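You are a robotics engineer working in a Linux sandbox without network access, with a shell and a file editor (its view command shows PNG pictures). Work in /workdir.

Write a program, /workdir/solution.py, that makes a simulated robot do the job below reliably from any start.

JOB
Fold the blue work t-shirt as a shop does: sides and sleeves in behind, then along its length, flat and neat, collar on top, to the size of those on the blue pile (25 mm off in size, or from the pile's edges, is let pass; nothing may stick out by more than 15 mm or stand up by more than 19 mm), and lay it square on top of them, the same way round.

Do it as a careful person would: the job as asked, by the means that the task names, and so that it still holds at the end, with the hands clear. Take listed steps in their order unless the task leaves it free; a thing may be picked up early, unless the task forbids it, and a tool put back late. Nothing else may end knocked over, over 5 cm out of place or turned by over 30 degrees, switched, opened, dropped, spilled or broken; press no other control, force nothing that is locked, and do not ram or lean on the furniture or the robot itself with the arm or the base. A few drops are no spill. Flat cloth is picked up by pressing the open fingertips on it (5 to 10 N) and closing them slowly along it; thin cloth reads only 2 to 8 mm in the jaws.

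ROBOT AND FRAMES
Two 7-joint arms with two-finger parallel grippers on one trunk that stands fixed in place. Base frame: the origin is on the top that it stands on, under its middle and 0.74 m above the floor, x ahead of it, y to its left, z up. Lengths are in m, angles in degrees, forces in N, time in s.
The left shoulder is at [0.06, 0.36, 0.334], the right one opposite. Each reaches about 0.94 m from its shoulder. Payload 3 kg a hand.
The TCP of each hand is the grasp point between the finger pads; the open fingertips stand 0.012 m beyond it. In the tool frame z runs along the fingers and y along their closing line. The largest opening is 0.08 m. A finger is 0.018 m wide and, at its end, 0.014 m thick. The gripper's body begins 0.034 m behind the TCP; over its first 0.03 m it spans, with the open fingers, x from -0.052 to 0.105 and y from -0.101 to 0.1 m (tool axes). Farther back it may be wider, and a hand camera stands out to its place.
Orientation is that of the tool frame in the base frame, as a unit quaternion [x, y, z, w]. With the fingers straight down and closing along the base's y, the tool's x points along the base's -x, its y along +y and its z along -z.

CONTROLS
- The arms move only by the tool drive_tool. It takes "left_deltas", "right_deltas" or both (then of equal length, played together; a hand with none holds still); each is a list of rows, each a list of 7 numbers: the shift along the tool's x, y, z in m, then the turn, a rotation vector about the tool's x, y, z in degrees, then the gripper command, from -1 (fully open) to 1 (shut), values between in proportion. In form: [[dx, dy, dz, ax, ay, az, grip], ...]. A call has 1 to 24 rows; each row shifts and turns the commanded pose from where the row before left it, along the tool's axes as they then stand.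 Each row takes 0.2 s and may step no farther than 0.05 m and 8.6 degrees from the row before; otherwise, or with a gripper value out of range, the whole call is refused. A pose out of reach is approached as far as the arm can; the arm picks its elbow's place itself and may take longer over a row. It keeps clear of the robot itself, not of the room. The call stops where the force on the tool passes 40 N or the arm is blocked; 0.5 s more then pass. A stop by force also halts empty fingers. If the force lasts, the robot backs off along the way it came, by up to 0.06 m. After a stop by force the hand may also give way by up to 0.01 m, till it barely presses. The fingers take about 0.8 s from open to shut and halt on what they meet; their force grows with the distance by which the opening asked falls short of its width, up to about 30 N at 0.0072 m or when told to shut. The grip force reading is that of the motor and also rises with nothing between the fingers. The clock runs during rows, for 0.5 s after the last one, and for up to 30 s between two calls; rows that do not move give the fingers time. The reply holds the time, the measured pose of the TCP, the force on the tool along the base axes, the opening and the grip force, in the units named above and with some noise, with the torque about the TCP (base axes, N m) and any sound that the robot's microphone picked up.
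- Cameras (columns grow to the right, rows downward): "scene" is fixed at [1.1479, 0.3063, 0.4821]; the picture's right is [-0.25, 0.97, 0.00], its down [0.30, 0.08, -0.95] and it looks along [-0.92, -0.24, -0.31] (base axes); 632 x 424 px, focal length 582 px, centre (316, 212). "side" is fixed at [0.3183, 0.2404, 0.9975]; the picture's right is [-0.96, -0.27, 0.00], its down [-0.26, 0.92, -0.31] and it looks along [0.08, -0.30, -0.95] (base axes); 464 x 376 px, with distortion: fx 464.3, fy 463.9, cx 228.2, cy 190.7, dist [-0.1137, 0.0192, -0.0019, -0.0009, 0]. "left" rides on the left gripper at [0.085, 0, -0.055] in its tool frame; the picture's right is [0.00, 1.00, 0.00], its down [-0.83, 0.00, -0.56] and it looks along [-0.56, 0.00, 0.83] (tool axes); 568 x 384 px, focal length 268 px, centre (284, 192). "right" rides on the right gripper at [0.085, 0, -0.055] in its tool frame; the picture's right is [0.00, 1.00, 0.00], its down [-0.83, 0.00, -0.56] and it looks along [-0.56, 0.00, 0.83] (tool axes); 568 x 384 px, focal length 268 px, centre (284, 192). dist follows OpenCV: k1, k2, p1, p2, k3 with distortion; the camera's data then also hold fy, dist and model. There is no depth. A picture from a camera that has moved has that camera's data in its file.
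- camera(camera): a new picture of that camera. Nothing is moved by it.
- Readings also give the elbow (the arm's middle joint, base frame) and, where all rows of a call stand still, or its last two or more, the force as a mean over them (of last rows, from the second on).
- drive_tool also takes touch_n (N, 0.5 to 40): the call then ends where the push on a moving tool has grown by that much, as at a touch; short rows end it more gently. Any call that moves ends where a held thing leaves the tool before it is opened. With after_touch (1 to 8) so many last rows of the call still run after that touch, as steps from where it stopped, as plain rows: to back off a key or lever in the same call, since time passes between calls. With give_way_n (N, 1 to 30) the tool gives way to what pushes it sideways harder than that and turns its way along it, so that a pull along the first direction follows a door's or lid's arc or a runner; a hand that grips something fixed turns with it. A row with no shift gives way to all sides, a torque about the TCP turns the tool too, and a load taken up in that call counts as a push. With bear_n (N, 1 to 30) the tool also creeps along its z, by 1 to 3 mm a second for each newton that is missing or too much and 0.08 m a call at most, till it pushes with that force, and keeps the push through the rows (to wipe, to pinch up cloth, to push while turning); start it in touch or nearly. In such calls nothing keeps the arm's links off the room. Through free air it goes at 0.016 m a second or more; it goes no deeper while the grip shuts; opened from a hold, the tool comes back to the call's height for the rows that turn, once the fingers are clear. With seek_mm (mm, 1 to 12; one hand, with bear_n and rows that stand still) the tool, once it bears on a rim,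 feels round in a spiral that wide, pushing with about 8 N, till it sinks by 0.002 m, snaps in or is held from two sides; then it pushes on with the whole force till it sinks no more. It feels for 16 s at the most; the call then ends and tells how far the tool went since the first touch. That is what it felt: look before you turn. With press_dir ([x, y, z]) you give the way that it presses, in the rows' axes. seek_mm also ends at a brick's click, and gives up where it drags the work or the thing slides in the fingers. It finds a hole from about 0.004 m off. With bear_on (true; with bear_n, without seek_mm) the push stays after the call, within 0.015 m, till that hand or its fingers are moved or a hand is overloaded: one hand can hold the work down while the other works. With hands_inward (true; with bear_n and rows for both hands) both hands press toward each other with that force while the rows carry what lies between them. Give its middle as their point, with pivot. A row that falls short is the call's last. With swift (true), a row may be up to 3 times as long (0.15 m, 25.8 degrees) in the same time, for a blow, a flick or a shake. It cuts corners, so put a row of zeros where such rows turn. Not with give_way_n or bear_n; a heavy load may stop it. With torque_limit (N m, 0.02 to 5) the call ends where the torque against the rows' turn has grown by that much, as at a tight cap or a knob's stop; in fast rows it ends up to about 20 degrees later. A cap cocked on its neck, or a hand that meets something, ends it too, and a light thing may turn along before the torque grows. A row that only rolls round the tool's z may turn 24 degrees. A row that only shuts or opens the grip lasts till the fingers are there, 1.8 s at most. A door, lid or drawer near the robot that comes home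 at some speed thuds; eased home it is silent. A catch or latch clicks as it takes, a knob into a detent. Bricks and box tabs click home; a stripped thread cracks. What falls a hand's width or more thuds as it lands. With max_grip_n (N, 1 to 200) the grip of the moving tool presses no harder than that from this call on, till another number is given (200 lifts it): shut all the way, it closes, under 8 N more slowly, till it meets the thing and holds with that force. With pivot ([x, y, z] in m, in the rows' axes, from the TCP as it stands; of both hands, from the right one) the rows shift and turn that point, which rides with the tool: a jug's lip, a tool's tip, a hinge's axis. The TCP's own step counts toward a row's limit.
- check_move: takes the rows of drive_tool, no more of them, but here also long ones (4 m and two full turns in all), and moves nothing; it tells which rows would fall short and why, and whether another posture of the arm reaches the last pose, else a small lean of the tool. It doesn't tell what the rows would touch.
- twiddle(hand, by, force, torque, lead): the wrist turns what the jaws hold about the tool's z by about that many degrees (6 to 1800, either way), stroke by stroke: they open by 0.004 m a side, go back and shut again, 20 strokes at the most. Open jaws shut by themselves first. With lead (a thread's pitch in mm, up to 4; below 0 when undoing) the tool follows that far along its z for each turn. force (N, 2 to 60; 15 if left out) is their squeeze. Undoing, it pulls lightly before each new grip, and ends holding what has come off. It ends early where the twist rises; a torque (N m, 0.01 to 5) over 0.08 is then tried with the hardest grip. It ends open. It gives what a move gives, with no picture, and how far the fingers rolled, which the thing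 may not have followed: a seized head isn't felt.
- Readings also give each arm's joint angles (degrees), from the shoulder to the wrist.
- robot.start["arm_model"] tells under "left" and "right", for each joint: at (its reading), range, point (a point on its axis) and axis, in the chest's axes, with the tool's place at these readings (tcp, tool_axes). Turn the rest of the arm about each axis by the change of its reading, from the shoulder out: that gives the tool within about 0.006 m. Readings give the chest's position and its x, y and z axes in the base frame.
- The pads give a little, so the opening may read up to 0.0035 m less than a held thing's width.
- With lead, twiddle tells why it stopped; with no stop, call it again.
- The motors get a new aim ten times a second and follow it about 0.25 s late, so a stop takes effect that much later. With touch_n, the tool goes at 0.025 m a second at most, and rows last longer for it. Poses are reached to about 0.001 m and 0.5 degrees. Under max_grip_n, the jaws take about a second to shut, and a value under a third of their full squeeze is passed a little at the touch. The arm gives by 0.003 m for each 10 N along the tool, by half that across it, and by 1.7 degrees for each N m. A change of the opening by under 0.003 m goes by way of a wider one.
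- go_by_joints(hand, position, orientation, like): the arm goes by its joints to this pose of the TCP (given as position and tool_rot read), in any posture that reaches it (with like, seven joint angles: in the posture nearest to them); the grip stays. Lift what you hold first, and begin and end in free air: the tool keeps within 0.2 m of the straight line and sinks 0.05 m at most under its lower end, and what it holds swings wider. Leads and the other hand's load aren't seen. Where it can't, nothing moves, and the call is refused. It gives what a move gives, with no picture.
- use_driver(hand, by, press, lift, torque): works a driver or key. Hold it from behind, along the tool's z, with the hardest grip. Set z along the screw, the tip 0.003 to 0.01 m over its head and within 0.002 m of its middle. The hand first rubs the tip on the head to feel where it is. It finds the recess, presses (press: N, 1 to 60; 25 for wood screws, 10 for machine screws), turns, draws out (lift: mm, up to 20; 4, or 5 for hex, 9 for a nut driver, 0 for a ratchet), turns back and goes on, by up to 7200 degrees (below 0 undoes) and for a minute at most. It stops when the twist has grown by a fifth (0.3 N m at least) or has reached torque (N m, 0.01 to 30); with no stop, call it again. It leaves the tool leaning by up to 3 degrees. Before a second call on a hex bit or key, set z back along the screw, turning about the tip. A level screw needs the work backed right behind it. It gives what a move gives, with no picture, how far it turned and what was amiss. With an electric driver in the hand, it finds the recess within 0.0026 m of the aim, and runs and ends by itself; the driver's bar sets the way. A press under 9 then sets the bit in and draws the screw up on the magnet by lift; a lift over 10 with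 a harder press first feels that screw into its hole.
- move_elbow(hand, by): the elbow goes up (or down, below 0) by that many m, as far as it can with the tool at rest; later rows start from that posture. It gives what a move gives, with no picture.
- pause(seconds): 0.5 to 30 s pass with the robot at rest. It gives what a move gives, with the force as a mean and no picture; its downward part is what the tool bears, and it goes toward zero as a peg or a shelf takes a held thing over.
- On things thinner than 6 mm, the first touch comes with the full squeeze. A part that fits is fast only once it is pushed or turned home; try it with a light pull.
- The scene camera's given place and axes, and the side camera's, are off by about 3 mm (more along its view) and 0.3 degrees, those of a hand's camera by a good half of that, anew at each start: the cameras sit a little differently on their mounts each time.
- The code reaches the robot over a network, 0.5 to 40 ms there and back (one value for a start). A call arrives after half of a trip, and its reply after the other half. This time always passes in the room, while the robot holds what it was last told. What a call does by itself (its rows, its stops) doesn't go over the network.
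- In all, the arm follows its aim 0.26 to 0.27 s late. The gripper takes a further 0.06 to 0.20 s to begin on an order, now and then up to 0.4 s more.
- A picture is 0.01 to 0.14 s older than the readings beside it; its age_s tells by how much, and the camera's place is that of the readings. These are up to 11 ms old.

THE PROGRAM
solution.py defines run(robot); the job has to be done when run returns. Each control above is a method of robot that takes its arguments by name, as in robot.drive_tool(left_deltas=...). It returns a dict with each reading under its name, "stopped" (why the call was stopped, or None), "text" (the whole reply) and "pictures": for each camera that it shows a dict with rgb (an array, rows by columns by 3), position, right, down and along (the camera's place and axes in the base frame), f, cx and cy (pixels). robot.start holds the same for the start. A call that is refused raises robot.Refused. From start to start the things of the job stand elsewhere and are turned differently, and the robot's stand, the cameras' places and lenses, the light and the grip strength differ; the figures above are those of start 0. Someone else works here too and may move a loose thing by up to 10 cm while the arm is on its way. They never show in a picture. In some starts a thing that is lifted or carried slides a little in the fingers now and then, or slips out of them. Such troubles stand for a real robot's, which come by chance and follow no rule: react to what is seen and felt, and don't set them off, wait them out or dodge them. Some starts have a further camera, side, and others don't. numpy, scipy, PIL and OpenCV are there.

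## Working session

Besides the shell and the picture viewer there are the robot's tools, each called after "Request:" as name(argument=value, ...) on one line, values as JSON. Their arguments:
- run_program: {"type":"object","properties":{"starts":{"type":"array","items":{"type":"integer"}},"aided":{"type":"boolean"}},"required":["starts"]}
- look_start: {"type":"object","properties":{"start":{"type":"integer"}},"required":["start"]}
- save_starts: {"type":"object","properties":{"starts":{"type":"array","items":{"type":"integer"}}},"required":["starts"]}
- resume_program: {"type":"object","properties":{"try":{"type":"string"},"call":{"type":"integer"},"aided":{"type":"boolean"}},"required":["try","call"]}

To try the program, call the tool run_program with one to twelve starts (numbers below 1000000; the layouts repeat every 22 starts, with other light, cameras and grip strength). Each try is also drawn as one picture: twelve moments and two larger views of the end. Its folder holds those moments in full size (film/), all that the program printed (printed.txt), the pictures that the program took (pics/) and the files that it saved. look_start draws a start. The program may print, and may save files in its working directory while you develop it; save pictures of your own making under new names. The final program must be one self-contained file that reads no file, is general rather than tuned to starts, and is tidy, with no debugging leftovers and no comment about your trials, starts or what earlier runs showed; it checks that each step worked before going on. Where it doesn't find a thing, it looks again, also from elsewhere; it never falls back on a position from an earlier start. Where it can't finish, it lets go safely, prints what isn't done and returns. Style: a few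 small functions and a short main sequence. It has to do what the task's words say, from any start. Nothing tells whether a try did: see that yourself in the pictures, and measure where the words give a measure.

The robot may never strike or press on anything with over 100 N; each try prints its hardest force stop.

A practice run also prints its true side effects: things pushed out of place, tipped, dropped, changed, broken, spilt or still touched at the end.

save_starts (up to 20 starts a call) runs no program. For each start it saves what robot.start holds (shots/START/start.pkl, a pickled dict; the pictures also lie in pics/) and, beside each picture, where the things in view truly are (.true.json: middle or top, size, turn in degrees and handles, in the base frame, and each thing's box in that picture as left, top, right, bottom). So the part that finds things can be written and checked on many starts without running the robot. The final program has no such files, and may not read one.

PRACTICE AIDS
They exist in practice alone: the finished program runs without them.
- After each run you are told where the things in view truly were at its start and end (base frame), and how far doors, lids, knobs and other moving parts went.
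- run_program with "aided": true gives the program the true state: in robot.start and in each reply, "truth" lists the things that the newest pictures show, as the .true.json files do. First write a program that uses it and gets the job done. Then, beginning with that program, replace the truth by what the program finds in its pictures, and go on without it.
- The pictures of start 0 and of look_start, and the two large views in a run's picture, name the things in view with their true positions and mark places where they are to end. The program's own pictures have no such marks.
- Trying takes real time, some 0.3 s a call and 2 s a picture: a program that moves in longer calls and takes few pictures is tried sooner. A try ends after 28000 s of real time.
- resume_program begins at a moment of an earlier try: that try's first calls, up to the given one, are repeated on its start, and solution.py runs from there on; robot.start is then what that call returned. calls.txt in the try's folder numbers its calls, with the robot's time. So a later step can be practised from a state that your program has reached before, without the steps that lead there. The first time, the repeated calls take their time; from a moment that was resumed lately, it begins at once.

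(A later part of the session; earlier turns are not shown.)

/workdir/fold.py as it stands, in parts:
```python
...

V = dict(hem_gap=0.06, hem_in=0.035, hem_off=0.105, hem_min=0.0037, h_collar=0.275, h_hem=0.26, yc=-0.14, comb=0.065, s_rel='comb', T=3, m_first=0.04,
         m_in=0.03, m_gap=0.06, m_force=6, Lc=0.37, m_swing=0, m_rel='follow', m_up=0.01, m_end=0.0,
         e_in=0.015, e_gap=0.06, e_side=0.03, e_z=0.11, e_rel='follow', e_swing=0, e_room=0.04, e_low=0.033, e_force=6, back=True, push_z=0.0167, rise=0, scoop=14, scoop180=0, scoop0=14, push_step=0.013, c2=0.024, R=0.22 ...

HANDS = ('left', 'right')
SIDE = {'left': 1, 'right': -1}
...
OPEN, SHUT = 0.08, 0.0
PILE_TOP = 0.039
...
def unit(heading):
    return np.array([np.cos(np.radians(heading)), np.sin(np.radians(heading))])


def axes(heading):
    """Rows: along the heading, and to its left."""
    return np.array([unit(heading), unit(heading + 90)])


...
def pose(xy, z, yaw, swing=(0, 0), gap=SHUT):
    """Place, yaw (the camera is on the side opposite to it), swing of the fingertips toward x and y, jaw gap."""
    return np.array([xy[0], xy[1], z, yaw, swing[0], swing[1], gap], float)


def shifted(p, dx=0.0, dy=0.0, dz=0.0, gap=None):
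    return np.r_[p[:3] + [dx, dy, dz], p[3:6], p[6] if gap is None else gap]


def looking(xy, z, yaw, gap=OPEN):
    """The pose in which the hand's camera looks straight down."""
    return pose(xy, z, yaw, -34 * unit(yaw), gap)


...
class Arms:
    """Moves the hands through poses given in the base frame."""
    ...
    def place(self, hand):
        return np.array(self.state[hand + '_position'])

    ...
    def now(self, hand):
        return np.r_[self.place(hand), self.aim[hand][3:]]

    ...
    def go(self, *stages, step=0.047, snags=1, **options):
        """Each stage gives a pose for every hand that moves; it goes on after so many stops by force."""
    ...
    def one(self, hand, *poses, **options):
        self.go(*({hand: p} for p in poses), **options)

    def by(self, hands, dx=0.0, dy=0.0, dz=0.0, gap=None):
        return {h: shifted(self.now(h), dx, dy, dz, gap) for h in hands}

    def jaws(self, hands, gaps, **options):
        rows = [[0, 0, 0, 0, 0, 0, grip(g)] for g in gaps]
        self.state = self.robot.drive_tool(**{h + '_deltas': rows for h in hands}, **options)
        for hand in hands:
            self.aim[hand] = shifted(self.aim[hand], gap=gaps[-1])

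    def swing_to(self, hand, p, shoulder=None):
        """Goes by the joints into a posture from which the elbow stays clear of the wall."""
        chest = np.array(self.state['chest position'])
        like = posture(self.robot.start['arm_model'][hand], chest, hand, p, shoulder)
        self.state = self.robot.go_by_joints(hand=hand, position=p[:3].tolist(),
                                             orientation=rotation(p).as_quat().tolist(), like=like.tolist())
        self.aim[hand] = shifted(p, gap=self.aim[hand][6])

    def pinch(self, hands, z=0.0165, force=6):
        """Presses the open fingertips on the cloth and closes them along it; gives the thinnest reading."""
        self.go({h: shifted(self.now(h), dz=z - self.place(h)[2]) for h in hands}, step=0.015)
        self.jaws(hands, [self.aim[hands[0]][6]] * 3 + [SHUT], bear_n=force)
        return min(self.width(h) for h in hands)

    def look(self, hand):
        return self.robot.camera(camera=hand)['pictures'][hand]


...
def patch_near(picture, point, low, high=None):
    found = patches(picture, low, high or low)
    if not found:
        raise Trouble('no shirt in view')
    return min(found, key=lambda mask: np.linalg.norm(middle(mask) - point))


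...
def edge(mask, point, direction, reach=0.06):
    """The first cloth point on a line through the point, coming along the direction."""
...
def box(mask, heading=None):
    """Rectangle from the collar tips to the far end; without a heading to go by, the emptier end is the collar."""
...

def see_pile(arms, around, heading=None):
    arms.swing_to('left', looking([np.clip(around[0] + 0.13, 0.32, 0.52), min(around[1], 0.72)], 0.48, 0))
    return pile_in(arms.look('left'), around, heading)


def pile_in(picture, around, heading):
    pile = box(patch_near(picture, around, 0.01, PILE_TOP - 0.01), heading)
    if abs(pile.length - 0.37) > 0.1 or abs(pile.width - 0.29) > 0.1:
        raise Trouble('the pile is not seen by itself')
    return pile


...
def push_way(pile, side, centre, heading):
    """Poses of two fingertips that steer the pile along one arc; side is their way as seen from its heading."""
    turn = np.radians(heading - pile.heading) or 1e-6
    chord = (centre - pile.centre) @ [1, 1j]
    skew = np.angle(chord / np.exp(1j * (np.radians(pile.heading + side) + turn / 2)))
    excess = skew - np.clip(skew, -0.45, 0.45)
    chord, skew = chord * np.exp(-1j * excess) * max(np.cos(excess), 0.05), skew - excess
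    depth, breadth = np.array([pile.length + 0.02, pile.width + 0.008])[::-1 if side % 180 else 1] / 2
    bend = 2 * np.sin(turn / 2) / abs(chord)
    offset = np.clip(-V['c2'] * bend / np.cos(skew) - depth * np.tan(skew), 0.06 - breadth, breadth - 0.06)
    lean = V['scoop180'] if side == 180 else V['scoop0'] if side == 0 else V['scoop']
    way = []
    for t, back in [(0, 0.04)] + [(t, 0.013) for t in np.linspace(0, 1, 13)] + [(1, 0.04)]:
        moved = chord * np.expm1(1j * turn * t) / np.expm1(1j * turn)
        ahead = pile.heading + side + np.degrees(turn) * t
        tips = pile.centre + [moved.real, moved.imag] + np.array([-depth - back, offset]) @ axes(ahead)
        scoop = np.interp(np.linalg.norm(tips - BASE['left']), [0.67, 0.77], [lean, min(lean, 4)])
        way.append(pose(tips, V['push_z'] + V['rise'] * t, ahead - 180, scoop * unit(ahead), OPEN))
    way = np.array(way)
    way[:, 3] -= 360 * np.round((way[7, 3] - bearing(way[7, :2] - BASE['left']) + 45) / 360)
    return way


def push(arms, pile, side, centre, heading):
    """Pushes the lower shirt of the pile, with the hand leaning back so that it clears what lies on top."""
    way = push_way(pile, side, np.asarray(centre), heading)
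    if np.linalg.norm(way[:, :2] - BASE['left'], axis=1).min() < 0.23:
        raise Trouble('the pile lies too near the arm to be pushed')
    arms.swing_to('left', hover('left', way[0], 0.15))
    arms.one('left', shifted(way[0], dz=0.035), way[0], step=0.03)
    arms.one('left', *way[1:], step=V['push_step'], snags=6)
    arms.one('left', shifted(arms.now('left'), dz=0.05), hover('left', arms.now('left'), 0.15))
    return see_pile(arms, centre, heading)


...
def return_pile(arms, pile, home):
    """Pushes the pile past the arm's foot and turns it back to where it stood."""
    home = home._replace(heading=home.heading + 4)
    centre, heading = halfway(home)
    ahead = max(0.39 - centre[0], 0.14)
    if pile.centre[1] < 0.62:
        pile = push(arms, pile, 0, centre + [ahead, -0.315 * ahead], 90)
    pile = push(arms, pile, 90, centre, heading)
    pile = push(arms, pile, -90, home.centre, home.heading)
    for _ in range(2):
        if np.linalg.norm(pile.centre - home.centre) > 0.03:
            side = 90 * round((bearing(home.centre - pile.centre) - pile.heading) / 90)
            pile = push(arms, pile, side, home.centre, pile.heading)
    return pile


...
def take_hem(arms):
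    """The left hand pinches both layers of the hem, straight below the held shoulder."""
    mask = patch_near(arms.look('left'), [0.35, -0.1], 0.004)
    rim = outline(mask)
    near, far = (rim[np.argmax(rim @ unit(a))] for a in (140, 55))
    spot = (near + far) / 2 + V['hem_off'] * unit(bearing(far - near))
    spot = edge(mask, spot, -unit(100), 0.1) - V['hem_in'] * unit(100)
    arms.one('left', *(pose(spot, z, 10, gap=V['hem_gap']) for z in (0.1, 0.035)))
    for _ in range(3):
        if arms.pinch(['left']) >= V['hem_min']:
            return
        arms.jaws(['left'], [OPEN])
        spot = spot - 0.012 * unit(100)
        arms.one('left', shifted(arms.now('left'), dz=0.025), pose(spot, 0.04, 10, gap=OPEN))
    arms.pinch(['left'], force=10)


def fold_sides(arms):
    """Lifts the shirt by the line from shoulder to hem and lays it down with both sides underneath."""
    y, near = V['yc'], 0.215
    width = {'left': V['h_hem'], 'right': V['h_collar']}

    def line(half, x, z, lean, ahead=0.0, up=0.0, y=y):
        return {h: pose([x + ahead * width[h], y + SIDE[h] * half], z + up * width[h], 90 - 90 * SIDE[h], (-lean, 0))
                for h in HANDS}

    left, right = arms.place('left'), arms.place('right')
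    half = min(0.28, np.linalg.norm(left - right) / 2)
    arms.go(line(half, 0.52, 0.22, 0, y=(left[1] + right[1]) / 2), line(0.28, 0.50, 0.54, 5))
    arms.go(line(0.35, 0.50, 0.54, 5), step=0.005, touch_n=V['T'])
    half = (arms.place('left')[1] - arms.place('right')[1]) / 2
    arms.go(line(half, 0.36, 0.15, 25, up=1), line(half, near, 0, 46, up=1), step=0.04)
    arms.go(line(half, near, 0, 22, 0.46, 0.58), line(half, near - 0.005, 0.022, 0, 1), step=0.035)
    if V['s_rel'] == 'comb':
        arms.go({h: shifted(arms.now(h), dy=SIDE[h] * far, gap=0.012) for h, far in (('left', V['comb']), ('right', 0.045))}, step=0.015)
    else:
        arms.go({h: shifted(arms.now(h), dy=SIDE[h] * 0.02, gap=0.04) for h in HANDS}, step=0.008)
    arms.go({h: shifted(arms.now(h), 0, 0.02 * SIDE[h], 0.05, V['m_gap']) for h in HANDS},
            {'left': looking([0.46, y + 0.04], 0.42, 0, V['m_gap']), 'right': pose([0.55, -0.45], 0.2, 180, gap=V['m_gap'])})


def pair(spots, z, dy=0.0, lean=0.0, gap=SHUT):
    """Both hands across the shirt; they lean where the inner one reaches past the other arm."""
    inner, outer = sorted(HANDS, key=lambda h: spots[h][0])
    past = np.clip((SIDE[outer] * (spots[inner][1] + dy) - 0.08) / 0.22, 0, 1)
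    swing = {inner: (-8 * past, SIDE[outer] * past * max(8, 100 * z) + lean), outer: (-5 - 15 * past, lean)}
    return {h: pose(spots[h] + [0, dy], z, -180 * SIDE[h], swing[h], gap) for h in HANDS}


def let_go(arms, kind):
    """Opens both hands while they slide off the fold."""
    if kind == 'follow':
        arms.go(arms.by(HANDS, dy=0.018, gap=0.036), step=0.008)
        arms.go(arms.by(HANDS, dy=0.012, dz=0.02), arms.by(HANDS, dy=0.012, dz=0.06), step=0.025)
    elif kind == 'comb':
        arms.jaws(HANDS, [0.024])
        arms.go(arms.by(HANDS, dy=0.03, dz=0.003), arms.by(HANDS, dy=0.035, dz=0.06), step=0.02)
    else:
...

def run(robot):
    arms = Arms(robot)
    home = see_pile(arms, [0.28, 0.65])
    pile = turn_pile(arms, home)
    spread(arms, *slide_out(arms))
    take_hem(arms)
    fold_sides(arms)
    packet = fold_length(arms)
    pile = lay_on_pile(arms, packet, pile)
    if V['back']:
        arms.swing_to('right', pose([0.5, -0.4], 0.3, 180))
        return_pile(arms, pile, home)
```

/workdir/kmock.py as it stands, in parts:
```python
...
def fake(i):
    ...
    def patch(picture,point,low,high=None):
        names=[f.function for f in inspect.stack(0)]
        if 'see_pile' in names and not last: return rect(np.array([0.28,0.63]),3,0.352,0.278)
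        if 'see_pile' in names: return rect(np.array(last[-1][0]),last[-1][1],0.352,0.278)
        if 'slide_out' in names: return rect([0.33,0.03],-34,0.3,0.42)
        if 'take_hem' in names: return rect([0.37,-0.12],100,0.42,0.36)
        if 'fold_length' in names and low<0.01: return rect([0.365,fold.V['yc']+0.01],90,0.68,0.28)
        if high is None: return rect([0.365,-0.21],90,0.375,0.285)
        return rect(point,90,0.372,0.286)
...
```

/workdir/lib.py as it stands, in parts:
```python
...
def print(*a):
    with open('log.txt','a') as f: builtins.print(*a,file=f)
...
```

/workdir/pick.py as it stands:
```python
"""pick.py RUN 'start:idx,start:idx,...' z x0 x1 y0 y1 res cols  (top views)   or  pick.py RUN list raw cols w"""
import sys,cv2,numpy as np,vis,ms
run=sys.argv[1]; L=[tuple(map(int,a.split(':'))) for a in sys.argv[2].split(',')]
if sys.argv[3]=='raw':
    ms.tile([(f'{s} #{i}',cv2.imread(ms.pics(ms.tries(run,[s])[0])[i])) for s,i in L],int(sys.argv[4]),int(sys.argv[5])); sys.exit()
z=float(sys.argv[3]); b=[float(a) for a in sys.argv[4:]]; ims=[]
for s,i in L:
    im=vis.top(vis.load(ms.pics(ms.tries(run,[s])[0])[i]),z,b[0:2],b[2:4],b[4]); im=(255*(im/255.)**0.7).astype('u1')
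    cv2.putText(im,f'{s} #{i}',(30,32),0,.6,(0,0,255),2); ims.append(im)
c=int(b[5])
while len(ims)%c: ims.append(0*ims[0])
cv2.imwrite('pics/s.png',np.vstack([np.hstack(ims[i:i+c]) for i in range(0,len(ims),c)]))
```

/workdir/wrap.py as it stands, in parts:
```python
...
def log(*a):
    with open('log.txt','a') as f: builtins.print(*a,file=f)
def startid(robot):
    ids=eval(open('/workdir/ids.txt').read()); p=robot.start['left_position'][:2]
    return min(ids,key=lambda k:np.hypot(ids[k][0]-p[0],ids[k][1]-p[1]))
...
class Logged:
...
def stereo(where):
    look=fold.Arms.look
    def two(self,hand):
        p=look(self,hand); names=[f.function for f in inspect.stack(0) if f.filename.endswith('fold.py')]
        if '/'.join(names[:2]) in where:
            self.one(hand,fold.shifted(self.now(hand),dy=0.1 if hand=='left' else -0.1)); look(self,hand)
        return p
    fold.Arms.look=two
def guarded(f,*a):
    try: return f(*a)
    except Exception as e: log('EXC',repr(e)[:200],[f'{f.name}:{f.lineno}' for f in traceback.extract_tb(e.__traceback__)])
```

```bash
cd /workdir; cp fold.py fold_026.py; python - <<'EOF'
s=open('fold.py').read()
def rep(a,b,n=1):
    global s
    assert s.count(a)>=1,a
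    s=s.replace(a,b)
i=s.index('V = dict('); j=s.index("HANDS = (")
s=s[:i]+'''V = dict(hem_yaw=10, hem_gap=0.06, hem_in=0.035, hem_off=0.095, hem_min=0.0037, h_collar=0.27, h_hem=0.24, yc=-0.17, T=3,
         near_l=0.24, near_r=0.205, lean_end=0, H=0.2, m_k=1.0, m_end=-0.02,
         m_in=0.025, m_gap=0.06, m_force=6, Lc=0.372, m_rel='follow',
         e_in=0.025, e_gap=0.08, e_side=0.03, e_z=0.16, e_rel='follow', e_back=0.02, e_room=0.04, e_low=0.033, e_force=6,
         back=True, push_z=0.0167, scoop=14, scoop180=0, scoop0=14, push_step=0.013, c2=0.024, R=0.22)

'''+s[j:]
rep('''def see_pile(arms, around, heading=None):
    arms.swing_to('left', looking([np.clip(around[0] + 0.13, 0.32, 0.52), min(around[1], 0.72)], 0.48, 0))
    return pile_in(arms.look('left'), around, heading)
''','''def see_pile(arms, around, heading=None):
    arms.swing_to('left', looking([np.clip(around[0] + 0.13, 0.32, 0.52), min(around[1], 0.72)], 0.48, 0))
    return pile_in(arms.look('left'), around, heading)
''')
rep("for t, back in [(0, 0.04)] + [(t, 0.013) for t in np.linspace(0, 1, 13)] + [(1, 0.04)]:","for t, back in [(0, 0.05)] + [(t, 0.013 - 0.008 * t) for t in np.linspace(0, 1, 13)] + [(1, 0.045)]:")
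rep("V['push_z'] + V['rise'] * t","V['push_z']")
rep("    return see_pile(arms, centre, heading)\n","    return see_pile(arms, centre, heading)._replace(length=pile.length, width=pile.width)\n")
rep("if np.linalg.norm(pile.centre - home.centre) > 0.03:","if np.linalg.norm(pile.centre - home.centre) > 0.025:")
rep("pose(spot, z, 10, gap=V['hem_gap'])","pose(spot, z, V['hem_yaw'], gap=V['hem_gap'])")
rep("pose(spot, 0.04, 10, gap=OPEN)","pose(spot, 0.04, V['hem_yaw'], gap=OPEN)")
i=s.index("def fold_sides"); j=s.index("def run(robot)")
s=s[:i]+'''def fold_sides(arms):
    """Lifts the shirt by the line from shoulder to hem and lays it down with both sides underneath."""
    y = V['yc']
    width = {'left': V['h_hem'], 'right': V['h_collar']}
    yaw = {'left': V['hem_yaw'] - 10, 'right': 180}

    def line(half, x, z, lean, ahead=0.0, up=0.0, y=y, last=0):
        near = {'left': V['near_l'], 'right': V['near_r']}
        return {h: pose([near[h] + x + ahead * width[h], y + SIDE[h] * half], z + up * width[h], yaw[h],
                        (-lean - last * (h == 'left') * V['lean_end'], 0)) for h in HANDS}

    left, right = arms.place('left'), arms.place('right')
    half = min(0.28, np.linalg.norm(left - right) / 2)
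    arms.go(line(half, 0.28, 0.22, 0, y=(left[1] + right[1]) / 2), line(0.28, 0.27, 0.54, 5))
    arms.go(line(0.35, 0.27, 0.54, 5), step=0.005, touch_n=V['T'])
    half = (arms.place('left')[1] - arms.place('right')[1]) / 2
    arms.go(line(half, 0.14, 0.15, 25, up=1), line(half, 0, 0, 46, up=1), step=0.04)
    arms.go(line(half, 0, 0, 22, 0.46, 0.58, last=0.6), line(half, -0.005, 0.022, 0, 1, last=1), step=0.035)
    away = unit(yaw['left'] + 90) * 0.02
    arms.go({'left': shifted(arms.now('left'), *away, gap=0.04), 'right': shifted(arms.now('right'), dy=-0.02, gap=0.04)}, step=0.008)
    arms.go({'left': shifted(arms.now('left'), *away, 0.05, V['m_gap']), 'right': shifted(arms.now('right'), 0, -0.02, 0.05, V['m_gap'])},
            {'left': looking([0.45, y + 0.07], 0.42, 0, V['m_gap']), 'right': pose([0.55, -0.48], 0.2, 180, gap=V['m_gap'])})


def pair(spots, z, shift=(0, 0), gap=SHUT):
    """Both hands across the shirt; they lean where the inner one reaches past the other arm."""
    inner, outer = sorted(HANDS, key=lambda h: spots[h][0])
    past = np.clip((SIDE[outer] * (spots[inner][1] + shift[1]) - 0.08) / 0.22, 0, 1)
    swing = {inner: (-8 * past, SIDE[outer] * past * max(8, 100 * z)), outer: (-10 - 10 * past, 0)}
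    return {h: pose(spots[h] + shift, z, -180 * SIDE[h], swing[h], gap) for h in HANDS}


def let_go(arms, kind):
    """Opens both hands while they slide off the fold."""
    if kind == 'follow':
        arms.go(arms.by(HANDS, dy=0.018, gap=0.036), step=0.008)
        arms.go(arms.by(HANDS, dy=0.012, dz=0.02), arms.by(HANDS, dy=0.012, dz=0.06), step=0.025)
    elif kind == 'comb':
        arms.jaws(HANDS, [0.024])
        arms.go(arms.by(HANDS, dy=0.03, dz=0.003), arms.by(HANDS, dy=0.035, dz=0.06), step=0.02)
    else:
        arms.jaws(HANDS, [0.036])
        arms.go(arms.by(HANDS, dz=0.06), step=0.025)


def see_packet(arms, y):
    mask = patch_near(arms.look('left'), [0.36, y], 0.013)
    return mask, box(mask, 90)


def sides(mask, point, heading):
    """Where the line across the shirt through this point meets its near and its far edge."""
    return [edge(mask, point, -s * unit(heading + 90), 0.22) for s in (1, -1)]


def fold_length(arms):
    """Lifts the strip where the fold belongs and lays it back with the hem end underneath."""
    mask = patch_near(arms.look('left'), [0.36, V['yc']], 0.008)
    strip = box(mask, 90)
    along, across = axes(strip.heading)
    fold = strip.centre + (V['Lc'] - strip.length / 2) * along
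    spots = {h: side - SIDE[h] * V['m_in'] * across for h, side in zip(HANDS, sides(mask, fold, strip.heading))}
    above = pair(spots, 0.15, gap=V['m_gap'])
    arms.swing_to('left', above['left'])
    arms.go(above, *(pair(spots, z, gap=V['m_gap']) for z in (0.09, 0.04)))
    arms.pinch(HANDS, 0.02, V['m_force'])
    H = V['H']
    back, end = max(-V['m_k'] * (H - 0.02), -0.33 - fold[1]), V['m_end'] - 0.03 - fold[1]
    arms.go(pair(spots, H, back * along), step=0.04)
    arms.go(pair(spots, H, (end - H + 0.05) * along), pair(spots, 0.035, end * along), step=0.035)
    let_go(arms, V['m_rel'])
    y = fold[1] + end - 0.18
    arms.go({'left': pose([0.27, y + 0.22], 0.2, -180, gap=OPEN), 'right': pose([0.6, y], 0.17, 180, gap=V['e_gap'])},
            {'left': pose([0.36, y + 0.24], 0.25, -150, gap=OPEN), 'right': pose([0.62, -0.5], 0.18, 180, gap=V['e_gap'])})
    arms.swing_to('left', looking([0.45, -0.1], 0.42, 0))
    return see_packet(arms, y)[1]


def lay_on_pile(arms, packet, pile):
    """Brings the pile up to the fold, takes the fold by its corners and draws the shirt onto the pile."""
    pile = see_pile(arms, pile.centre, pile.heading)
    pile = push(arms, pile, 180, packet.centre + [0, packet.length / 2 + V['e_room'] + 0.186], 90)
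    arms.one('left', looking([0.45, -0.08], 0.42, 0))
    mask, packet = see_packet(arms, packet.centre[1])
    along, across = axes(packet.heading)
    near, far = sides(mask, packet.centre + (packet.length / 2 - 0.05) * along, packet.heading)
    spots = {h: edge(mask, side + 0.05 * along + SIDE[h] * V['e_side'] * across, -along) - V['e_in'] * along
             for h, side in (('left', far), ('right', near))}
    goals = {h: pile.centre + ((spots[h] - packet.centre) @ axes(packet.heading).T - [V['e_back'], 0]) @ axes(pile.heading)
             for h in HANDS}
    above = pair(spots, 0.15, gap=V['e_gap'])
    arms.swing_to('left', shifted(above['left'], 0.1, 0.08))
    arms.swing_to('right', above['right'])
    arms.go(above, pair(spots, 0.05, gap=V['e_gap']))
    arms.pinch(HANDS, 0.025, V['e_force'])

    def at(share, z):
        return pair({h: spots[h] + share * (goals[h] - spots[h]) for h in HANDS}, z)

    fall = 1 - (V['e_z'] - 0.072) / 0.4
    arms.go(at(0.02, 0.07), at(0.15, V['e_z']), at(fall, V['e_z']), at(1, PILE_TOP + V['e_low']), step=0.03)
    let_go(arms, V['e_rel'])
    arms.go({'left': pose([0.6, 0.45], 0.2, -180, gap=OPEN), 'right': pose([0.28, 0.2], 0.2, 180, gap=OPEN)},
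            {'left': pose([0.6, 0.55], 0.25, -150, gap=OPEN), 'right': looking([0.28, 0.14], 0.4, 180)})
    seen = box(patch_near(arms.look('right'), pile.centre, 0.004, PILE_TOP + 0.012), 90)
    return pile


'''+s[j:]
open('fold.py','w').write(s)
EOF
cat > exp20.py <<'EOF'
import sys; sys.path.insert(0,'/workdir')
from wrap import *
import fold
from fold import V
A=dict(); AL=dict(lean_end=35); B=dict(hem_yaw=-80,hem_in=0.03,h_hem=0.235); B2=dict(hem_yaw=-80,hem_in=0.022,h_hem=0.245,hem_gap=0.05)
VAR={0:dict(**B,H=0.2),
1:dict(**B,H=0.16,e_z=0.13),
2:dict(**B2,H=0.24,e_z=0.19),
3:dict(**B2,H=0.2,m_k=0.8,e_rel='comb'),
4:dict(**B,H=0.18,hem_off=0.11,T=2),
6:dict(**B,H=0.22,hem_gap=0.08,h_collar=0.262,e_z=0.13),
7:dict(**AL,H=0.2,e_z=0.19),
8:dict(**AL,H=0.16,hem_off=0.08,h_hem=0.23),
9:dict(**A,H=0.24,e_z=0.13,h_collar=0.262),
10:dict(**A,H=0.2,hem_off=0.08,h_hem=0.225,e_rel='comb'),
11:dict(**B,H=0.13,h_collar=0.262),
16:dict(**B2,H=0.27,hem_off=0.11,h_collar=0.262)}
stereo(['fold_length/run','see_packet/fold_length','lay_on_pile/run'])
def job(robot):
    V.update({**VAR.get(startid(robot),{})}); log(VAR.get(startid(robot)))
    fold.run(robot)
    if V['back']:
        arms=fold.Arms(robot); arms.state=robot.last; p=arms.place('left'); arms.aim['left']=fold.looking(p,p[2],0)
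        arms.one('left',fold.looking(p[:2]+[0,0.04],0.42,0)); arms.look('left'); arms.one('left',fold.looking(p[:2]-[0,0.06],0.42,0)); arms.look('left')
def run(robot): guarded(job,Logged(robot,film=('fold_sides','fold_length','lay_on_pile','let_go')))
EOF
cp exp20.py solution.py; sed -i "s/rect(\[0.365,-0.21\],90,0.375,0.285)/rect([0.375,-0.205],90,0.37,0.28)/; s/rect(\[0.365,fold.V\['yc'\]+0.01\],90,0.68,0.28)/rect([0.375,fold.V['yc']+0.01],90,0.665,0.27)/" kmock.py; for s in 0 7; do python kmock.py $s | grep -E "\?\?|EXC|REFUSED|take_hem|fold_sides|fold_length" | grep -v "pic " | cut -c1-220; echo; done
```

```text
    ! ?? {'limr': '0.017 q4 row9'} 
    ! ?? {'limr': '0.010 q4 row1'} 
[36 1s 73.8] take_hem:425  l[0.432,0.073,0.035] F w60.0 q[33,24,4,141,-6,15,-38]
[37 1s 74.9] take_hem:427  l[0.432,0.073,0.016] F w60.0 q[33,27,3,140,-6,13,-38]
[38 1s 76.2] take_hem:427  l[0.432,0.073,0.016] F w5.0 q[33,27,3,140,-6,13,-38]
[39 1s 79.5] fold_sides:448  l[0.51,0.11,0.54] F w5.0 q[21,-4,7,91,3,97,-62] r[0.475,-0.45,0.54] F w5.0 q[-4,-19,-6,108,-3,97,-190]
[41 1s 83.2] fold_sides:449  l[0.51,0.18,0.54] F w5.0 q[18,-9,3,97,2,96,-69] r[0.475,-0.52,0.54] F w5.0 q[-6,-16,-11,104,-5,96,-198]
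[43 1s 86.1] fold_sides:451  l[0.24,0.18,0.235] F w5.0 q[23,-17,6,153,22,87,-72] r[0.205,-0.52,0.27] F w5.0 q[-14,-30,-15,157,-24,96,-196]
[45 1s 89.0] fold_sides:452  l[0.47,0.18,0.022] F w5.0 q[24,24,0,145,0,11,-66] r[0.47,-0.52,0.022] F w5.0 q[-15,23,-4,146,9,11,-208]
    ! ?? {'limr': '0.004 q7 row11'} 
[47 1s 90.5] fold_sides:454  l[0.49,0.18,0.022] F w40.0 q[23,25,0,141,0,13,-67] r[0.47,-0.54,0.022] F w40.0 q[-19,24,-3,145,7,11,-209]
    ! ?? {'limr': '0.000 q7 row3'} 
[49 1s 94.0] fold_sides:455  l[0.45,-0.1,0.42] F w60.0 q[39,26,3,69,22,110,45] r[0.55,-0.48,0.2] F w60.0 q[-11,4,-3,135,0,41,-194]
    ! ?? {'limr': '0.000 q7 row0'} 
[52 1s 95.3] fold_length:492  l[0.45,-0.0,0.42] F w60.0 q[34,13,0,88,19,107,36]
[55 1s 97.8] fold_length:498 J l[0.266,-0.12,0.15] F w60.0 q[66,12,0,134,5,32,-117]
[56 1s 100.7] fold_length:499  l[0.266,-0.12,0.04] F w60.0 q[66,28,0,132,5,20,-118] r[0.484,-0.121,0.04] F w60.0 q[13,27,14,131,-2,33,-152]
[58 1s 101.8] fold_length:500  l[0.266,-0.12,0.02] F w60.0 q[66,31,1,131,5,18,-118] r[0.484,-0.121,0.02] F w60.0 q[14,30,13,130,-3,31,-152]
[60 1s 103.1] fold_length:500  l[0.266,-0.12,0.02] F w5.0 q[66,31,1,131,5,18,-118] r[0.484,-0.121,0.02] F w5.0 q[14,30,13,130,-3,31,-152]
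[62 1s 105.2] fold_length:503  l[0.266,-0.3,0.2] F w5.0 q[60,27,13,107,17,31,-123] r[0.483,-0.301,0.2] F w5.0 q[-3,2,10,135,2,63,-174]
[64 1s 107.9] fold_length:504  l[0.266,-0.05,0.035] F w5.0 q[63,22,0,143,0,14,-116] r[0.484,-0.05,0.035] F w5.0 q[17,32,17,125,-6,33,-142]
[70 1s 113.8] fold_length:507  l[0.36,0.01,0.25] F w80.0 q[53,-8,-4,141,-1,47,-100] r[0.62,-0.5,0.18] F w80.0 q[-17,16,3,121,-1,43,-193]
[72 1s 116.3] fold_length:509 J l[0.45,-0.1,0.42] F w80.0 q[41,26,0,69,23,110,44]

    ! ?? {'limr': '0.017 q4 row9'} 
    ! ?? {'limr': '0.010 q4 row1'} 
[36 1s 73.0] take_hem:425  l[0.433,0.068,0.035] F w60.0 q[35,24,2,141,-4,16,51]
[37 1s 74.1] take_hem:427  l[0.433,0.068,0.016] F w60.0 q[35,27,2,140,-4,13,51]
[38 1s 75.4] take_hem:427  l[0.433,0.068,0.016] F w5.0 q[35,27,2,140,-4,13,51]
[39 1s 78.7] fold_sides:448  l[0.51,0.11,0.54] F w5.0 q[24,-4,4,91,3,97,28] r[0.475,-0.45,0.54] F w5.0 q[-4,-19,-6,108,-3,97,-190]
[41 1s 82.4] fold_sides:449  l[0.51,0.18,0.54] F w5.0 q[21,-9,0,97,2,96,21] r[0.475,-0.52,0.54] F w5.0 q[-6,-16,-11,104,-5,96,-198]
[43 1s 85.3] fold_sides:451  l[0.24,0.18,0.24] F w5.0 q[26,-18,3,153,21,87,19] r[0.205,-0.52,0.27] F w5.0 q[-14,-30,-15,157,-24,96,-196]
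[45 1s 88.2] fold_sides:452  l[0.475,0.18,0.022] F w5.0 q[22,34,-2,119,14,61,9] r[0.47,-0.52,0.022] F w5.0 q[-15,23,-4,146,9,11,-208]
    ! ?? {'limr': '0.004 q7 row11'} 
[47 1s 89.7] fold_sides:454  l[0.475,0.2,0.022] F w40.0 q[20,34,-3,120,13,60,7] r[0.47,-0.54,0.022] F w40.0 q[-19,24,-3,145,7,11,-209]
    ! ?? {'limr': '0.000 q7 row3'} 
[49 1s 92.8] fold_sides:455  l[0.45,-0.1,0.42] F w60.0 q[36,26,8,69,20,109,46] r[0.55,-0.48,0.2] F w60.0 q[-11,4,-3,135,0,41,-194]
    ! ?? {'limr': '0.000 q7 row0'} 
[52 1s 94.1] fold_length:492  l[0.45,-0.0,0.42] F w60.0 q[30,13,5,88,19,107,36]
[55 1s 96.6] fold_length:498 J l[0.266,-0.12,0.15] F w60.0 q[66,12,0,134,5,32,-117]
[56 1s 99.5] fold_length:499  l[0.266,-0.12,0.04] F w60.0 q[66,28,0,132,5,20,-118] r[0.484,-0.121,0.04] F w60.0 q[13,27,14,131,-2,33,-152]
[58 1s 100.6] fold_length:500  l[0.266,-0.12,0.02] F w60.0 q[66,31,1,131,5,18,-118] r[0.484,-0.121,0.02] F w60.0 q[14,30,13,130,-3,31,-152]
[60 1s 101.9] fold_length:500  l[0.266,-0.12,0.02] F w5.0 q[66,31,1,131,5,18,-118] r[0.484,-0.121,0.02] F w5.0 q[14,30,13,130,-3,31,-152]
[62 1s 104.0] fold_length:503  l[0.266,-0.3,0.2] F w5.0 q[60,27,13,107,17,31,-123] r[0.483,-0.301,0.2] F w5.0 q[-3,2,10,135,2,63,-174]
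[64 1s 106.7] fold_length:504  l[0.266,-0.05,0.035] F w5.0 q[63,22,0,143,0,14,-116] r[0.484,-0.05,0.035] F w5.0 q[17,32,17,125,-6,33,-142]
[70 1s 112.6] fold_length:507  l[0.36,0.01,0.25] F w80.0 q[53,-8,-4,141,-1,47,-100] r[0.62,-0.5,0.18] F w80.0 q[-17,16,3,121,-1,43,-193]
[72 1s 115.1] fold_length:509 J l[0.45,-0.1,0.42] F w80.0 q[41,26,0,69,23,110,44]
```

```bash
cd /workdir; sed -i "s/yc=-0.17/yc=-0.16/" fold.py; python kmock.py 2 | grep -E "\?\?|EXC|REFUSED|lay_on_pile" | grep -v "pic " | cut -c1-220; rm -rf runs/999_*
```

```text
    ! ?? {'limr': '0.017 q4 row9'} 
    ! ?? {'limr': '0.010 q4 row1'} 
    ! ?? {'limr': '0.001 q7 row10'} 
    ! ?? {'limr': '0.000 q7 row4'} 
    ! ?? {'limr': '0.000 q7 row0'} 
[86 1s 142.7] lay_on_pile:517  l[0.45,-0.08,0.42] F w80.0 q[31,23,11,74,19,108,45]
[89 1s 145.2] lay_on_pile:526 J l[0.584,0.034,0.15] F w80.0 q[31,29,0,104,6,56,-153]
[90 1s 147.7] lay_on_pile:527 J r[0.266,-0.046,0.15] F w80.0 q[57,-8,0,161,0,28,-123]
[91 1s 149.6] lay_on_pile:528  l[0.484,-0.046,0.05] F w80.0 q[39,35,4,112,7,40,-144] r[0.266,-0.046,0.05] F w80.0 q[57,12,0,159,0,8,-123]
[93 1s 150.9] lay_on_pile:529  l[0.484,-0.046,0.025] F w80.0 q[39,39,4,111,7,38,-144] r[0.266,-0.046,0.025] F w80.0 q[57,18,0,158,0,4,-123]
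[95 1s 152.2] lay_on_pile:529  l[0.484,-0.046,0.025] F w5.0 q[39,39,4,111,7,38,-144] r[0.266,-0.046,0.025] F w5.0 q[57,18,0,158,0,4,-123]
[97 1s 156.9] lay_on_pile:535  l[0.485,0.343,0.072] F w5.0 q[15,18,-12,137,7,45,-183] r[0.266,0.344,0.072] F w5.0 q[68,50,5,84,10,41,-116]
[103 1s 162.2] lay_on_pile:537  l[0.6,0.55,0.25] F w80.0 q[5,10,-25,119,6,52,-173] r[0.28,0.14,0.4] F w80.0 q[79,-7,-4,122,-38,62,-87]
[106 1s 163.5] lay_on_pile:539  r[0.28,0.04,0.4] F w80.0 q[78,-24,-5,139,-40,61,-89]
```

Request:
run_program(starts=[0,1,2,3,4,6,7,8,9,10,11,16], aided=true)

```text
start 0: the program ran to its end; ended at 246 s after 135 calls; force stops 0; side effects: none; picture: runs/027_start0/film.png
truly, at the start (base frame, m): blue work t-shirt middle [0.313, 0.057, 0.016], its own corners (two of the hem, then the upper outer ends) [[0.307, -0.207, 0.002], [0.347, 0.244, 0.002], [0.387, 0.236, 0.029], [0.187, -0.102, 0.001]], the middle of its top edge [0.14, 0.18, 0.002], 45% lying open; folded work t-shirt middle [0.305, 0.6, 0.029], turned 96.0 degrees; folded work t-shirt middle [0.291, 0.588, 0.009], turned 94.0 degrees
truly, at the end (base frame, m): blue work t-shirt middle [0.309, 0.61, 0.051], its own corners (two of the hem, then the upper outer ends) [[0.19, 0.567, 0.052], [0.193, 0.62, 0.046], [0.245, 0.532, 0.056], [0.216, 0.66, 0.062]], the middle of its top edge [0.127, 0.57, 0.041], 28% lying open; folded work t-shirt middle [0.288, 0.596, 0.029], turned 102.0 degrees; folded work t-shirt middle [0.283, 0.59, 0.009], turned 101.0 degrees

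start 1: the program ran to its end; ended at 245 s after 135 calls; force stops 0; side effects: none; picture: runs/027_start1/film.png
truly, at the start (base frame, m): blue work t-shirt middle [0.343, 0.13, 0.016], its own corners (two of the hem, then the upper outer ends) [[0.287, -0.128, 0.002], [0.412, 0.307, 0.002], [0.45, 0.292, 0.029], [0.19, -0.001, 0.001]], the middle of its top edge [0.197, 0.284, 0.002], 45% lying open; folded work t-shirt middle [0.267, 0.69, 0.029], turned 104.0 degrees; folded work t-shirt middle [0.255, 0.679, 0.009], turned 101.0 degrees
truly, at the end (base frame, m): blue work t-shirt middle [0.27, 0.703, 0.051], its own corners (two of the hem, then the upper outer ends) [[0.179, 0.626, 0.055], [0.157, 0.667, 0.045], [0.223, 0.614, 0.051], [0.173, 0.746, 0.056]], the middle of its top edge [0.084, 0.668, 0.041], 28% lying open; folded work t-shirt middle [0.26, 0.692, 0.029], turned 108.0 degrees; folded work t-shirt middle [0.254, 0.692, 0.009], turned 108.0 degrees

start 2: the program ran to its end; ended at 246 s after 133 calls; force stops 0; side effects: none; picture: runs/027_start2/film.png
truly, at the start (base frame, m): blue work t-shirt middle [0.349, 0.15, 0.016], its own corners (two of the hem, then the upper outer ends) [[0.364, -0.114, 0.002], [0.367, 0.339, 0.002], [0.408, 0.335, 0.029], [0.237, -0.018, 0.001]], the middle of its top edge [0.166, 0.258, 0.002], 45% lying open; folded work t-shirt middle [0.201, 0.612, 0.029], turned 91.0 degrees; folded work t-shirt middle [0.184, 0.607, 0.009], turned 88.0 degrees
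truly, at the end (base frame, m): blue work t-shirt middle [0.222, 0.61, 0.051], its own corners (two of the hem, then the upper outer ends) [[0.108, 0.572, 0.046], [0.098, 0.614, 0.051], [0.143, 0.549, 0.048], [0.126, 0.663, 0.059]], the middle of its top edge [0.034, 0.624, 0.041], 28% lying open; folded work t-shirt middle [0.189, 0.607, 0.029], turned 97.0 degrees; folded work t-shirt middle [0.184, 0.599, 0.009], turned 95.0 degrees

start 3: the program ran to its end; ended at 260 s after 139 calls; force stops 1, the hardest at 40 N; side effects: none; picture: runs/027_start3/film.png
truly, at the start (base frame, m): blue work t-shirt middle [0.351, 0.114, 0.016], its own corners (two of the hem, then the upper outer ends) [[0.356, -0.15, 0.002], [0.377, 0.302, 0.002], [0.417, 0.297, 0.029], [0.232, -0.05, 0.001]], the middle of its top edge [0.173, 0.229, 0.002], 45% lying open; folded work t-shirt middle [0.234, 0.637, 0.029], turned 100.0 degrees; folded work t-shirt middle [0.22, 0.622, 0.009], turned 98.0 degrees
truly, at the end (base frame, m): blue work t-shirt middle [0.239, 0.648, 0.051], its own corners (two of the hem, then the upper outer ends) [[0.148, 0.617, 0.054], [0.1, 0.655, 0.049], [0.199, 0.557, 0.049], [0.13, 0.69, 0.053]], the middle of its top edge [0.058, 0.623, 0.041], 28% lying open; folded work t-shirt middle [0.212, 0.637, 0.029], turned 106.0 degrees; folded work t-shirt middle [0.208, 0.636, 0.009], turned 105.0 degrees

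start 4: the program ran to its end; ended at 267 s after 142 calls; force stops 1, the hardest at 40 N; side effects: none; picture: runs/027_start4/film.png
truly, at the start (base frame, m): blue work t-shirt middle [0.348, 0.133, 0.016], its own corners (two of the hem, then the upper outer ends) [[0.319, -0.129, 0.002], [0.399, 0.317, 0.002], [0.438, 0.306, 0.029], [0.209, -0.014, 0.001]], the middle of its top edge [0.187, 0.271, 0.002], 45% lying open; folded work t-shirt middle [0.314, 0.7, 0.029], turned 82.0 degrees; folded work t-shirt middle [0.298, 0.701, 0.009], turned 79.0 degrees
truly, at the end (base frame, m): blue work t-shirt middle [0.337, 0.699, 0.055], its own corners (two of the hem, then the upper outer ends) [[0.258, 0.661, 0.041], [0.23, 0.707, 0.044], [0.227, 0.64, 0.047], [0.273, 0.765, 0.064]], the middle of its top edge [0.165, 0.76, 0.041], 27% lying open; folded work t-shirt middle [0.31, 0.705, 0.029], turned 80.0 degrees

start 6: the program ran to its end; ended at 249 s after 135 calls; force stops 0; side effects: none; picture: runs/027_start6/film.png
truly, at the start (base frame, m): blue work t-shirt middle [0.4, 0.058, 0.016], its own corners (two of the hem, then the upper outer ends) [[0.431, -0.204, 0.002], [0.407, 0.248, 0.002], [0.447, 0.246, 0.029], [0.298, -0.117, 0.001]], the middle of its top edge [0.211, 0.155, 0.002], 45% lying open; folded work t-shirt middle [0.306, 0.607, 0.029], turned 96.0 degrees; folded work t-shirt middle [0.292, 0.595, 0.009], turned 93.0 degrees
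truly, at the end (base frame, m): blue work t-shirt middle [0.315, 0.617, 0.05], its own corners (two of the hem, then the upper outer ends) [[0.215, 0.555, 0.045], [0.19, 0.618, 0.046], [0.259, 0.523, 0.053], [0.23, 0.653, 0.053]], the middle of its top edge [0.119, 0.622, 0.041], 29% lying open; folded work t-shirt middle [0.291, 0.604, 0.029], turned 102.0 degrees; folded work t-shirt middle [0.286, 0.599, 0.009], turned 101.0 degrees

start 7: the program ran to its end; ended at 246 s after 134 calls; force stops 0; side effects: none; picture: runs/027_start7/film.png
truly, at the start (base frame, m): blue work t-shirt middle [0.356, 0.062, 0.016], its own corners (two of the hem, then the upper outer ends) [[0.352, -0.202, 0.002], [0.388, 0.249, 0.002], [0.428, 0.242, 0.029], [0.231, -0.097, 0.001]], the middle of its top edge [0.182, 0.184, 0.002], 45% lying open; folded work t-shirt middle [0.258, 0.623, 0.029], turned 105.0 degrees; folded work t-shirt middle [0.246, 0.613, 0.009], turned 102.0 degrees
truly, at the end (base frame, m): blue work t-shirt middle [0.276, 0.636, 0.054], its own corners (two of the hem, then the upper outer ends) [[0.16, 0.548, 0.041], [0.342, 0.683, 0.044], [0.208, 0.561, 0.053], [0.172, 0.651, 0.045]], the middle of its top edge [0.081, 0.584, 0.041], 30% lying open; folded work t-shirt middle [0.249, 0.617, 0.029], turned 112.0 degrees; folded work t-shirt middle [0.246, 0.622, 0.009], turned 110.0 degrees

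start 8: the program ran to its end; ended at 247 s after 135 calls; force stops 0; side effects: none; picture: runs/027_start8/film.png
truly, at the start (base frame, m): blue work t-shirt middle [0.357, 0.101, 0.016], its own corners (two of the hem, then the upper outer ends) [[0.377, -0.162, 0.002], [0.372, 0.29, 0.002], [0.412, 0.287, 0.029], [0.248, -0.069, 0.001]], the middle of its top edge [0.172, 0.206, 0.002], 45% lying open; folded work t-shirt middle [0.289, 0.683, 0.029], turned 87.0 degrees; folded work t-shirt middle [0.273, 0.684, 0.009], turned 84.0 degrees
truly, at the end (base frame, m): blue work t-shirt middle [0.318, 0.684, 0.054], its own corners (two of the hem, then the upper outer ends) [[0.289, 0.585, 0.041], [0.387, 0.841, 0.034], [0.212, 0.635, 0.04], [0.21, 0.739, 0.045]], the middle of its top edge [0.11, 0.682, 0.041], 29% lying open; folded work t-shirt middle [0.262, 0.68, 0.029], turned 92.0 degrees; folded work t-shirt middle [0.256, 0.677, 0.009], turned 91.0 degrees

start 9: the program ran to its end; ended at 248 s after 136 calls; force stops 3, the hardest at 40 N; side effects: none; picture: runs/027_start9/film.png
truly, at the start (base frame, m): blue work t-shirt middle [0.353, 0.101, 0.016], its own corners (two of the hem, then the upper outer ends) [[0.381, -0.161, 0.002], [0.362, 0.291, 0.002], [0.403, 0.289, 0.029], [0.248, -0.072, 0.001]], the middle of its top edge [0.165, 0.201, 0.002], 45% lying open; folded work t-shirt middle [0.235, 0.641, 0.029], turned 94.0 degrees; folded work t-shirt middle [0.22, 0.632, 0.009], turned 92.0 degrees
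truly, at the end (base frame, m): blue work t-shirt middle [0.24, 0.649, 0.05], its own corners (two of the hem, then the upper outer ends) [[0.141, 0.546, 0.044], [0.097, 0.773, 0.039], [0.191, 0.585, 0.045], [0.144, 0.71, 0.049]], the middle of its top edge [0.053, 0.65, 0.041], 29% lying open; folded work t-shirt middle [0.215, 0.638, 0.029], turned 99.0 degrees; folded work t-shirt middle [0.21, 0.63, 0.009], turned 98.0 degrees

start 10: the program ran to its end; ended at 265 s after 140 calls; force stops 0; side effects: none; picture: runs/027_start10/film.png
truly, at the start (base frame, m): blue work t-shirt middle [0.36, 0.021, 0.016], its own corners (two of the hem, then the upper outer ends) [[0.341, -0.243, 0.002], [0.402, 0.206, 0.002], [0.442, 0.196, 0.029], [0.227, -0.132, 0.001]], the middle of its top edge [0.192, 0.151, 0.002], 45% lying open; folded work t-shirt middle [0.257, 0.619, 0.029], turned 89.0 degrees; folded work t-shirt middle [0.24, 0.617, 0.009], turned 87.0 degrees
truly, at the end (base frame, m): blue work t-shirt middle [0.278, 0.627, 0.051], its own corners (two of the hem, then the upper outer ends) [[0.151, 0.585, 0.045], [0.157, 0.699, 0.045], [0.211, 0.571, 0.049], [0.187, 0.677, 0.06]], the middle of its top edge [0.1, 0.673, 0.041], 29% lying open; folded work t-shirt middle [0.255, 0.626, 0.029], turned 89.0 degrees; folded work t-shirt middle [0.247, 0.626, 0.009], turned 88.0 degrees

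start 11: the program ran to its end; ended at 251 s after 133 calls; force stops 0; side effects: none; picture: runs/027_start11/film.png
truly, at the start (base frame, m): blue work t-shirt middle [0.338, 0.137, 0.016], its own corners (two of the hem, then the upper outer ends) [[0.342, -0.127, 0.002], [0.364, 0.325, 0.002], [0.405, 0.319, 0.029], [0.219, -0.027, 0.001]], the middle of its top edge [0.16, 0.253, 0.002], 45% lying open; folded work t-shirt middle [0.202, 0.625, 0.029], turned 92.0 degrees; folded work t-shirt middle [0.185, 0.619, 0.009], turned 89.0 degrees
truly, at the end (base frame, m): blue work t-shirt middle [0.222, 0.635, 0.056], its own corners (two of the hem, then the upper outer ends) [[0.251, 0.573, 0.041], [0.145, 0.662, 0.044], [0.145, 0.552, 0.051], [0.111, 0.699, 0.044]], the middle of its top edge [0.016, 0.655, 0.041], 26% lying open; folded work t-shirt middle [0.192, 0.624, 0.029], turned 97.0 degrees; folded work t-shirt middle [0.186, 0.614, 0.009], turned 96.0 degrees

start 16: the program ran to its end; ended at 165 s after 84 calls; force stops 0; side effects: crew pile was pushed out of place; picture: runs/027_start16/film.png
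truly, at the start (base frame, m): blue work t-shirt middle [0.346, 0.065, 0.016], its own corners (two of the hem, then the upper outer ends) [[0.407, -0.192, 0.002], [0.331, 0.254, 0.002], [0.372, 0.257, 0.029], [0.265, -0.12, 0.001]], the middle of its top edge [0.147, 0.14, 0.002], 45% lying open; folded work t-shirt middle [0.317, 0.622, 0.029], turned 81.0 degrees; folded work t-shirt middle [0.301, 0.622, 0.009], turned 78.0 degrees
truly, at the end (base frame, m): blue work t-shirt middle [0.373, -0.181, 0.016], its own corners (two of the hem, then the upper outer ends) [[0.474, -0.177, 0.002], [0.346, -0.225, 0.002], [0.414, -0.243, 0.005], [0.337, -0.255, 0.034]], the middle of its top edge [0.361, -0.37, 0.002], 28% lying open; folded work t-shirt middle [0.381, 0.208, 0.029], turned -177.0 degrees; folded work t-shirt middle [0.386, 0.2, 0.009], turned -179.0 degrees
```

```bash
cd /workdir; cat > idx.py <<'EOF'
"""idx.py RUN camera stage [nth] -> 's:idx,...'"""
import sys,glob,re
run,cam,st=sys.argv[1:4]; n=int(sys.argv[4]) if len(sys.argv)>4 else 0; out=[]
for d in sorted(glob.glob(f'runs/{run}_start*'),key=lambda d:int(d.split('start')[1])):
    L=[m for m in re.findall(r'pic (\d+) (\w+) ?(\w*)',open(d+'/log.txt').read()) if m[1]==cam and m[2]==st.strip('-')]
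    if len(L)>(n if n>=0 else -n-1): out.append(f"{d.split('start')[1]}:{L[n][0]}")
print(','.join(out))
EOF
grep -H -E "EXC|REFUSED|!" runs/027_start*/log.txt | cut -c1-250; python pick.py 027 $(python idx.py 027 left fold_length) 0.008 0.12 0.6 -0.54 0.28 0.0018 4
```

```text
runs/027_start16/log.txt:[84] see_pile:283 go_by_joints REFUSED it found no way there; nothing moved
runs/027_start16/log.txt:EXC Refused('it found no way there; nothing moved') ['guarded:49', 'job:21', 'run:551', 'lay_on_pile:516', 'push:332', 'see_pile:283', 'swing_to:183', '<lambda>:30', 'call:19', 'call:67', '_answer:53']
runs/027_start3/log.txt:    ! stopped in row 5 (left hand): the force on the tool passed its limit at 40 N (the readings are from after the stop); the commanded
runs/027_start4/log.txt:    ! stopped in row 11 (left hand): the force on the tool passed its limit at 40 N (the readings are from after the stop); the commande
runs/027_start9/log.txt:    ! stopped in row 9 (left hand): the force on the tool passed its limit at 40 N (the readings are from after the stop); the commanded
runs/027_start9/log.txt:    ! stopped in row 7 (left hand): the force on the tool passed its limit at 40 N (the readings are from after the stop); the commanded
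runs/027_start9/log.txt:    ! stopped in row 15 (left hand): the force on the tool passed its limit at 40 N (the readings are from after the stop); the commande
```

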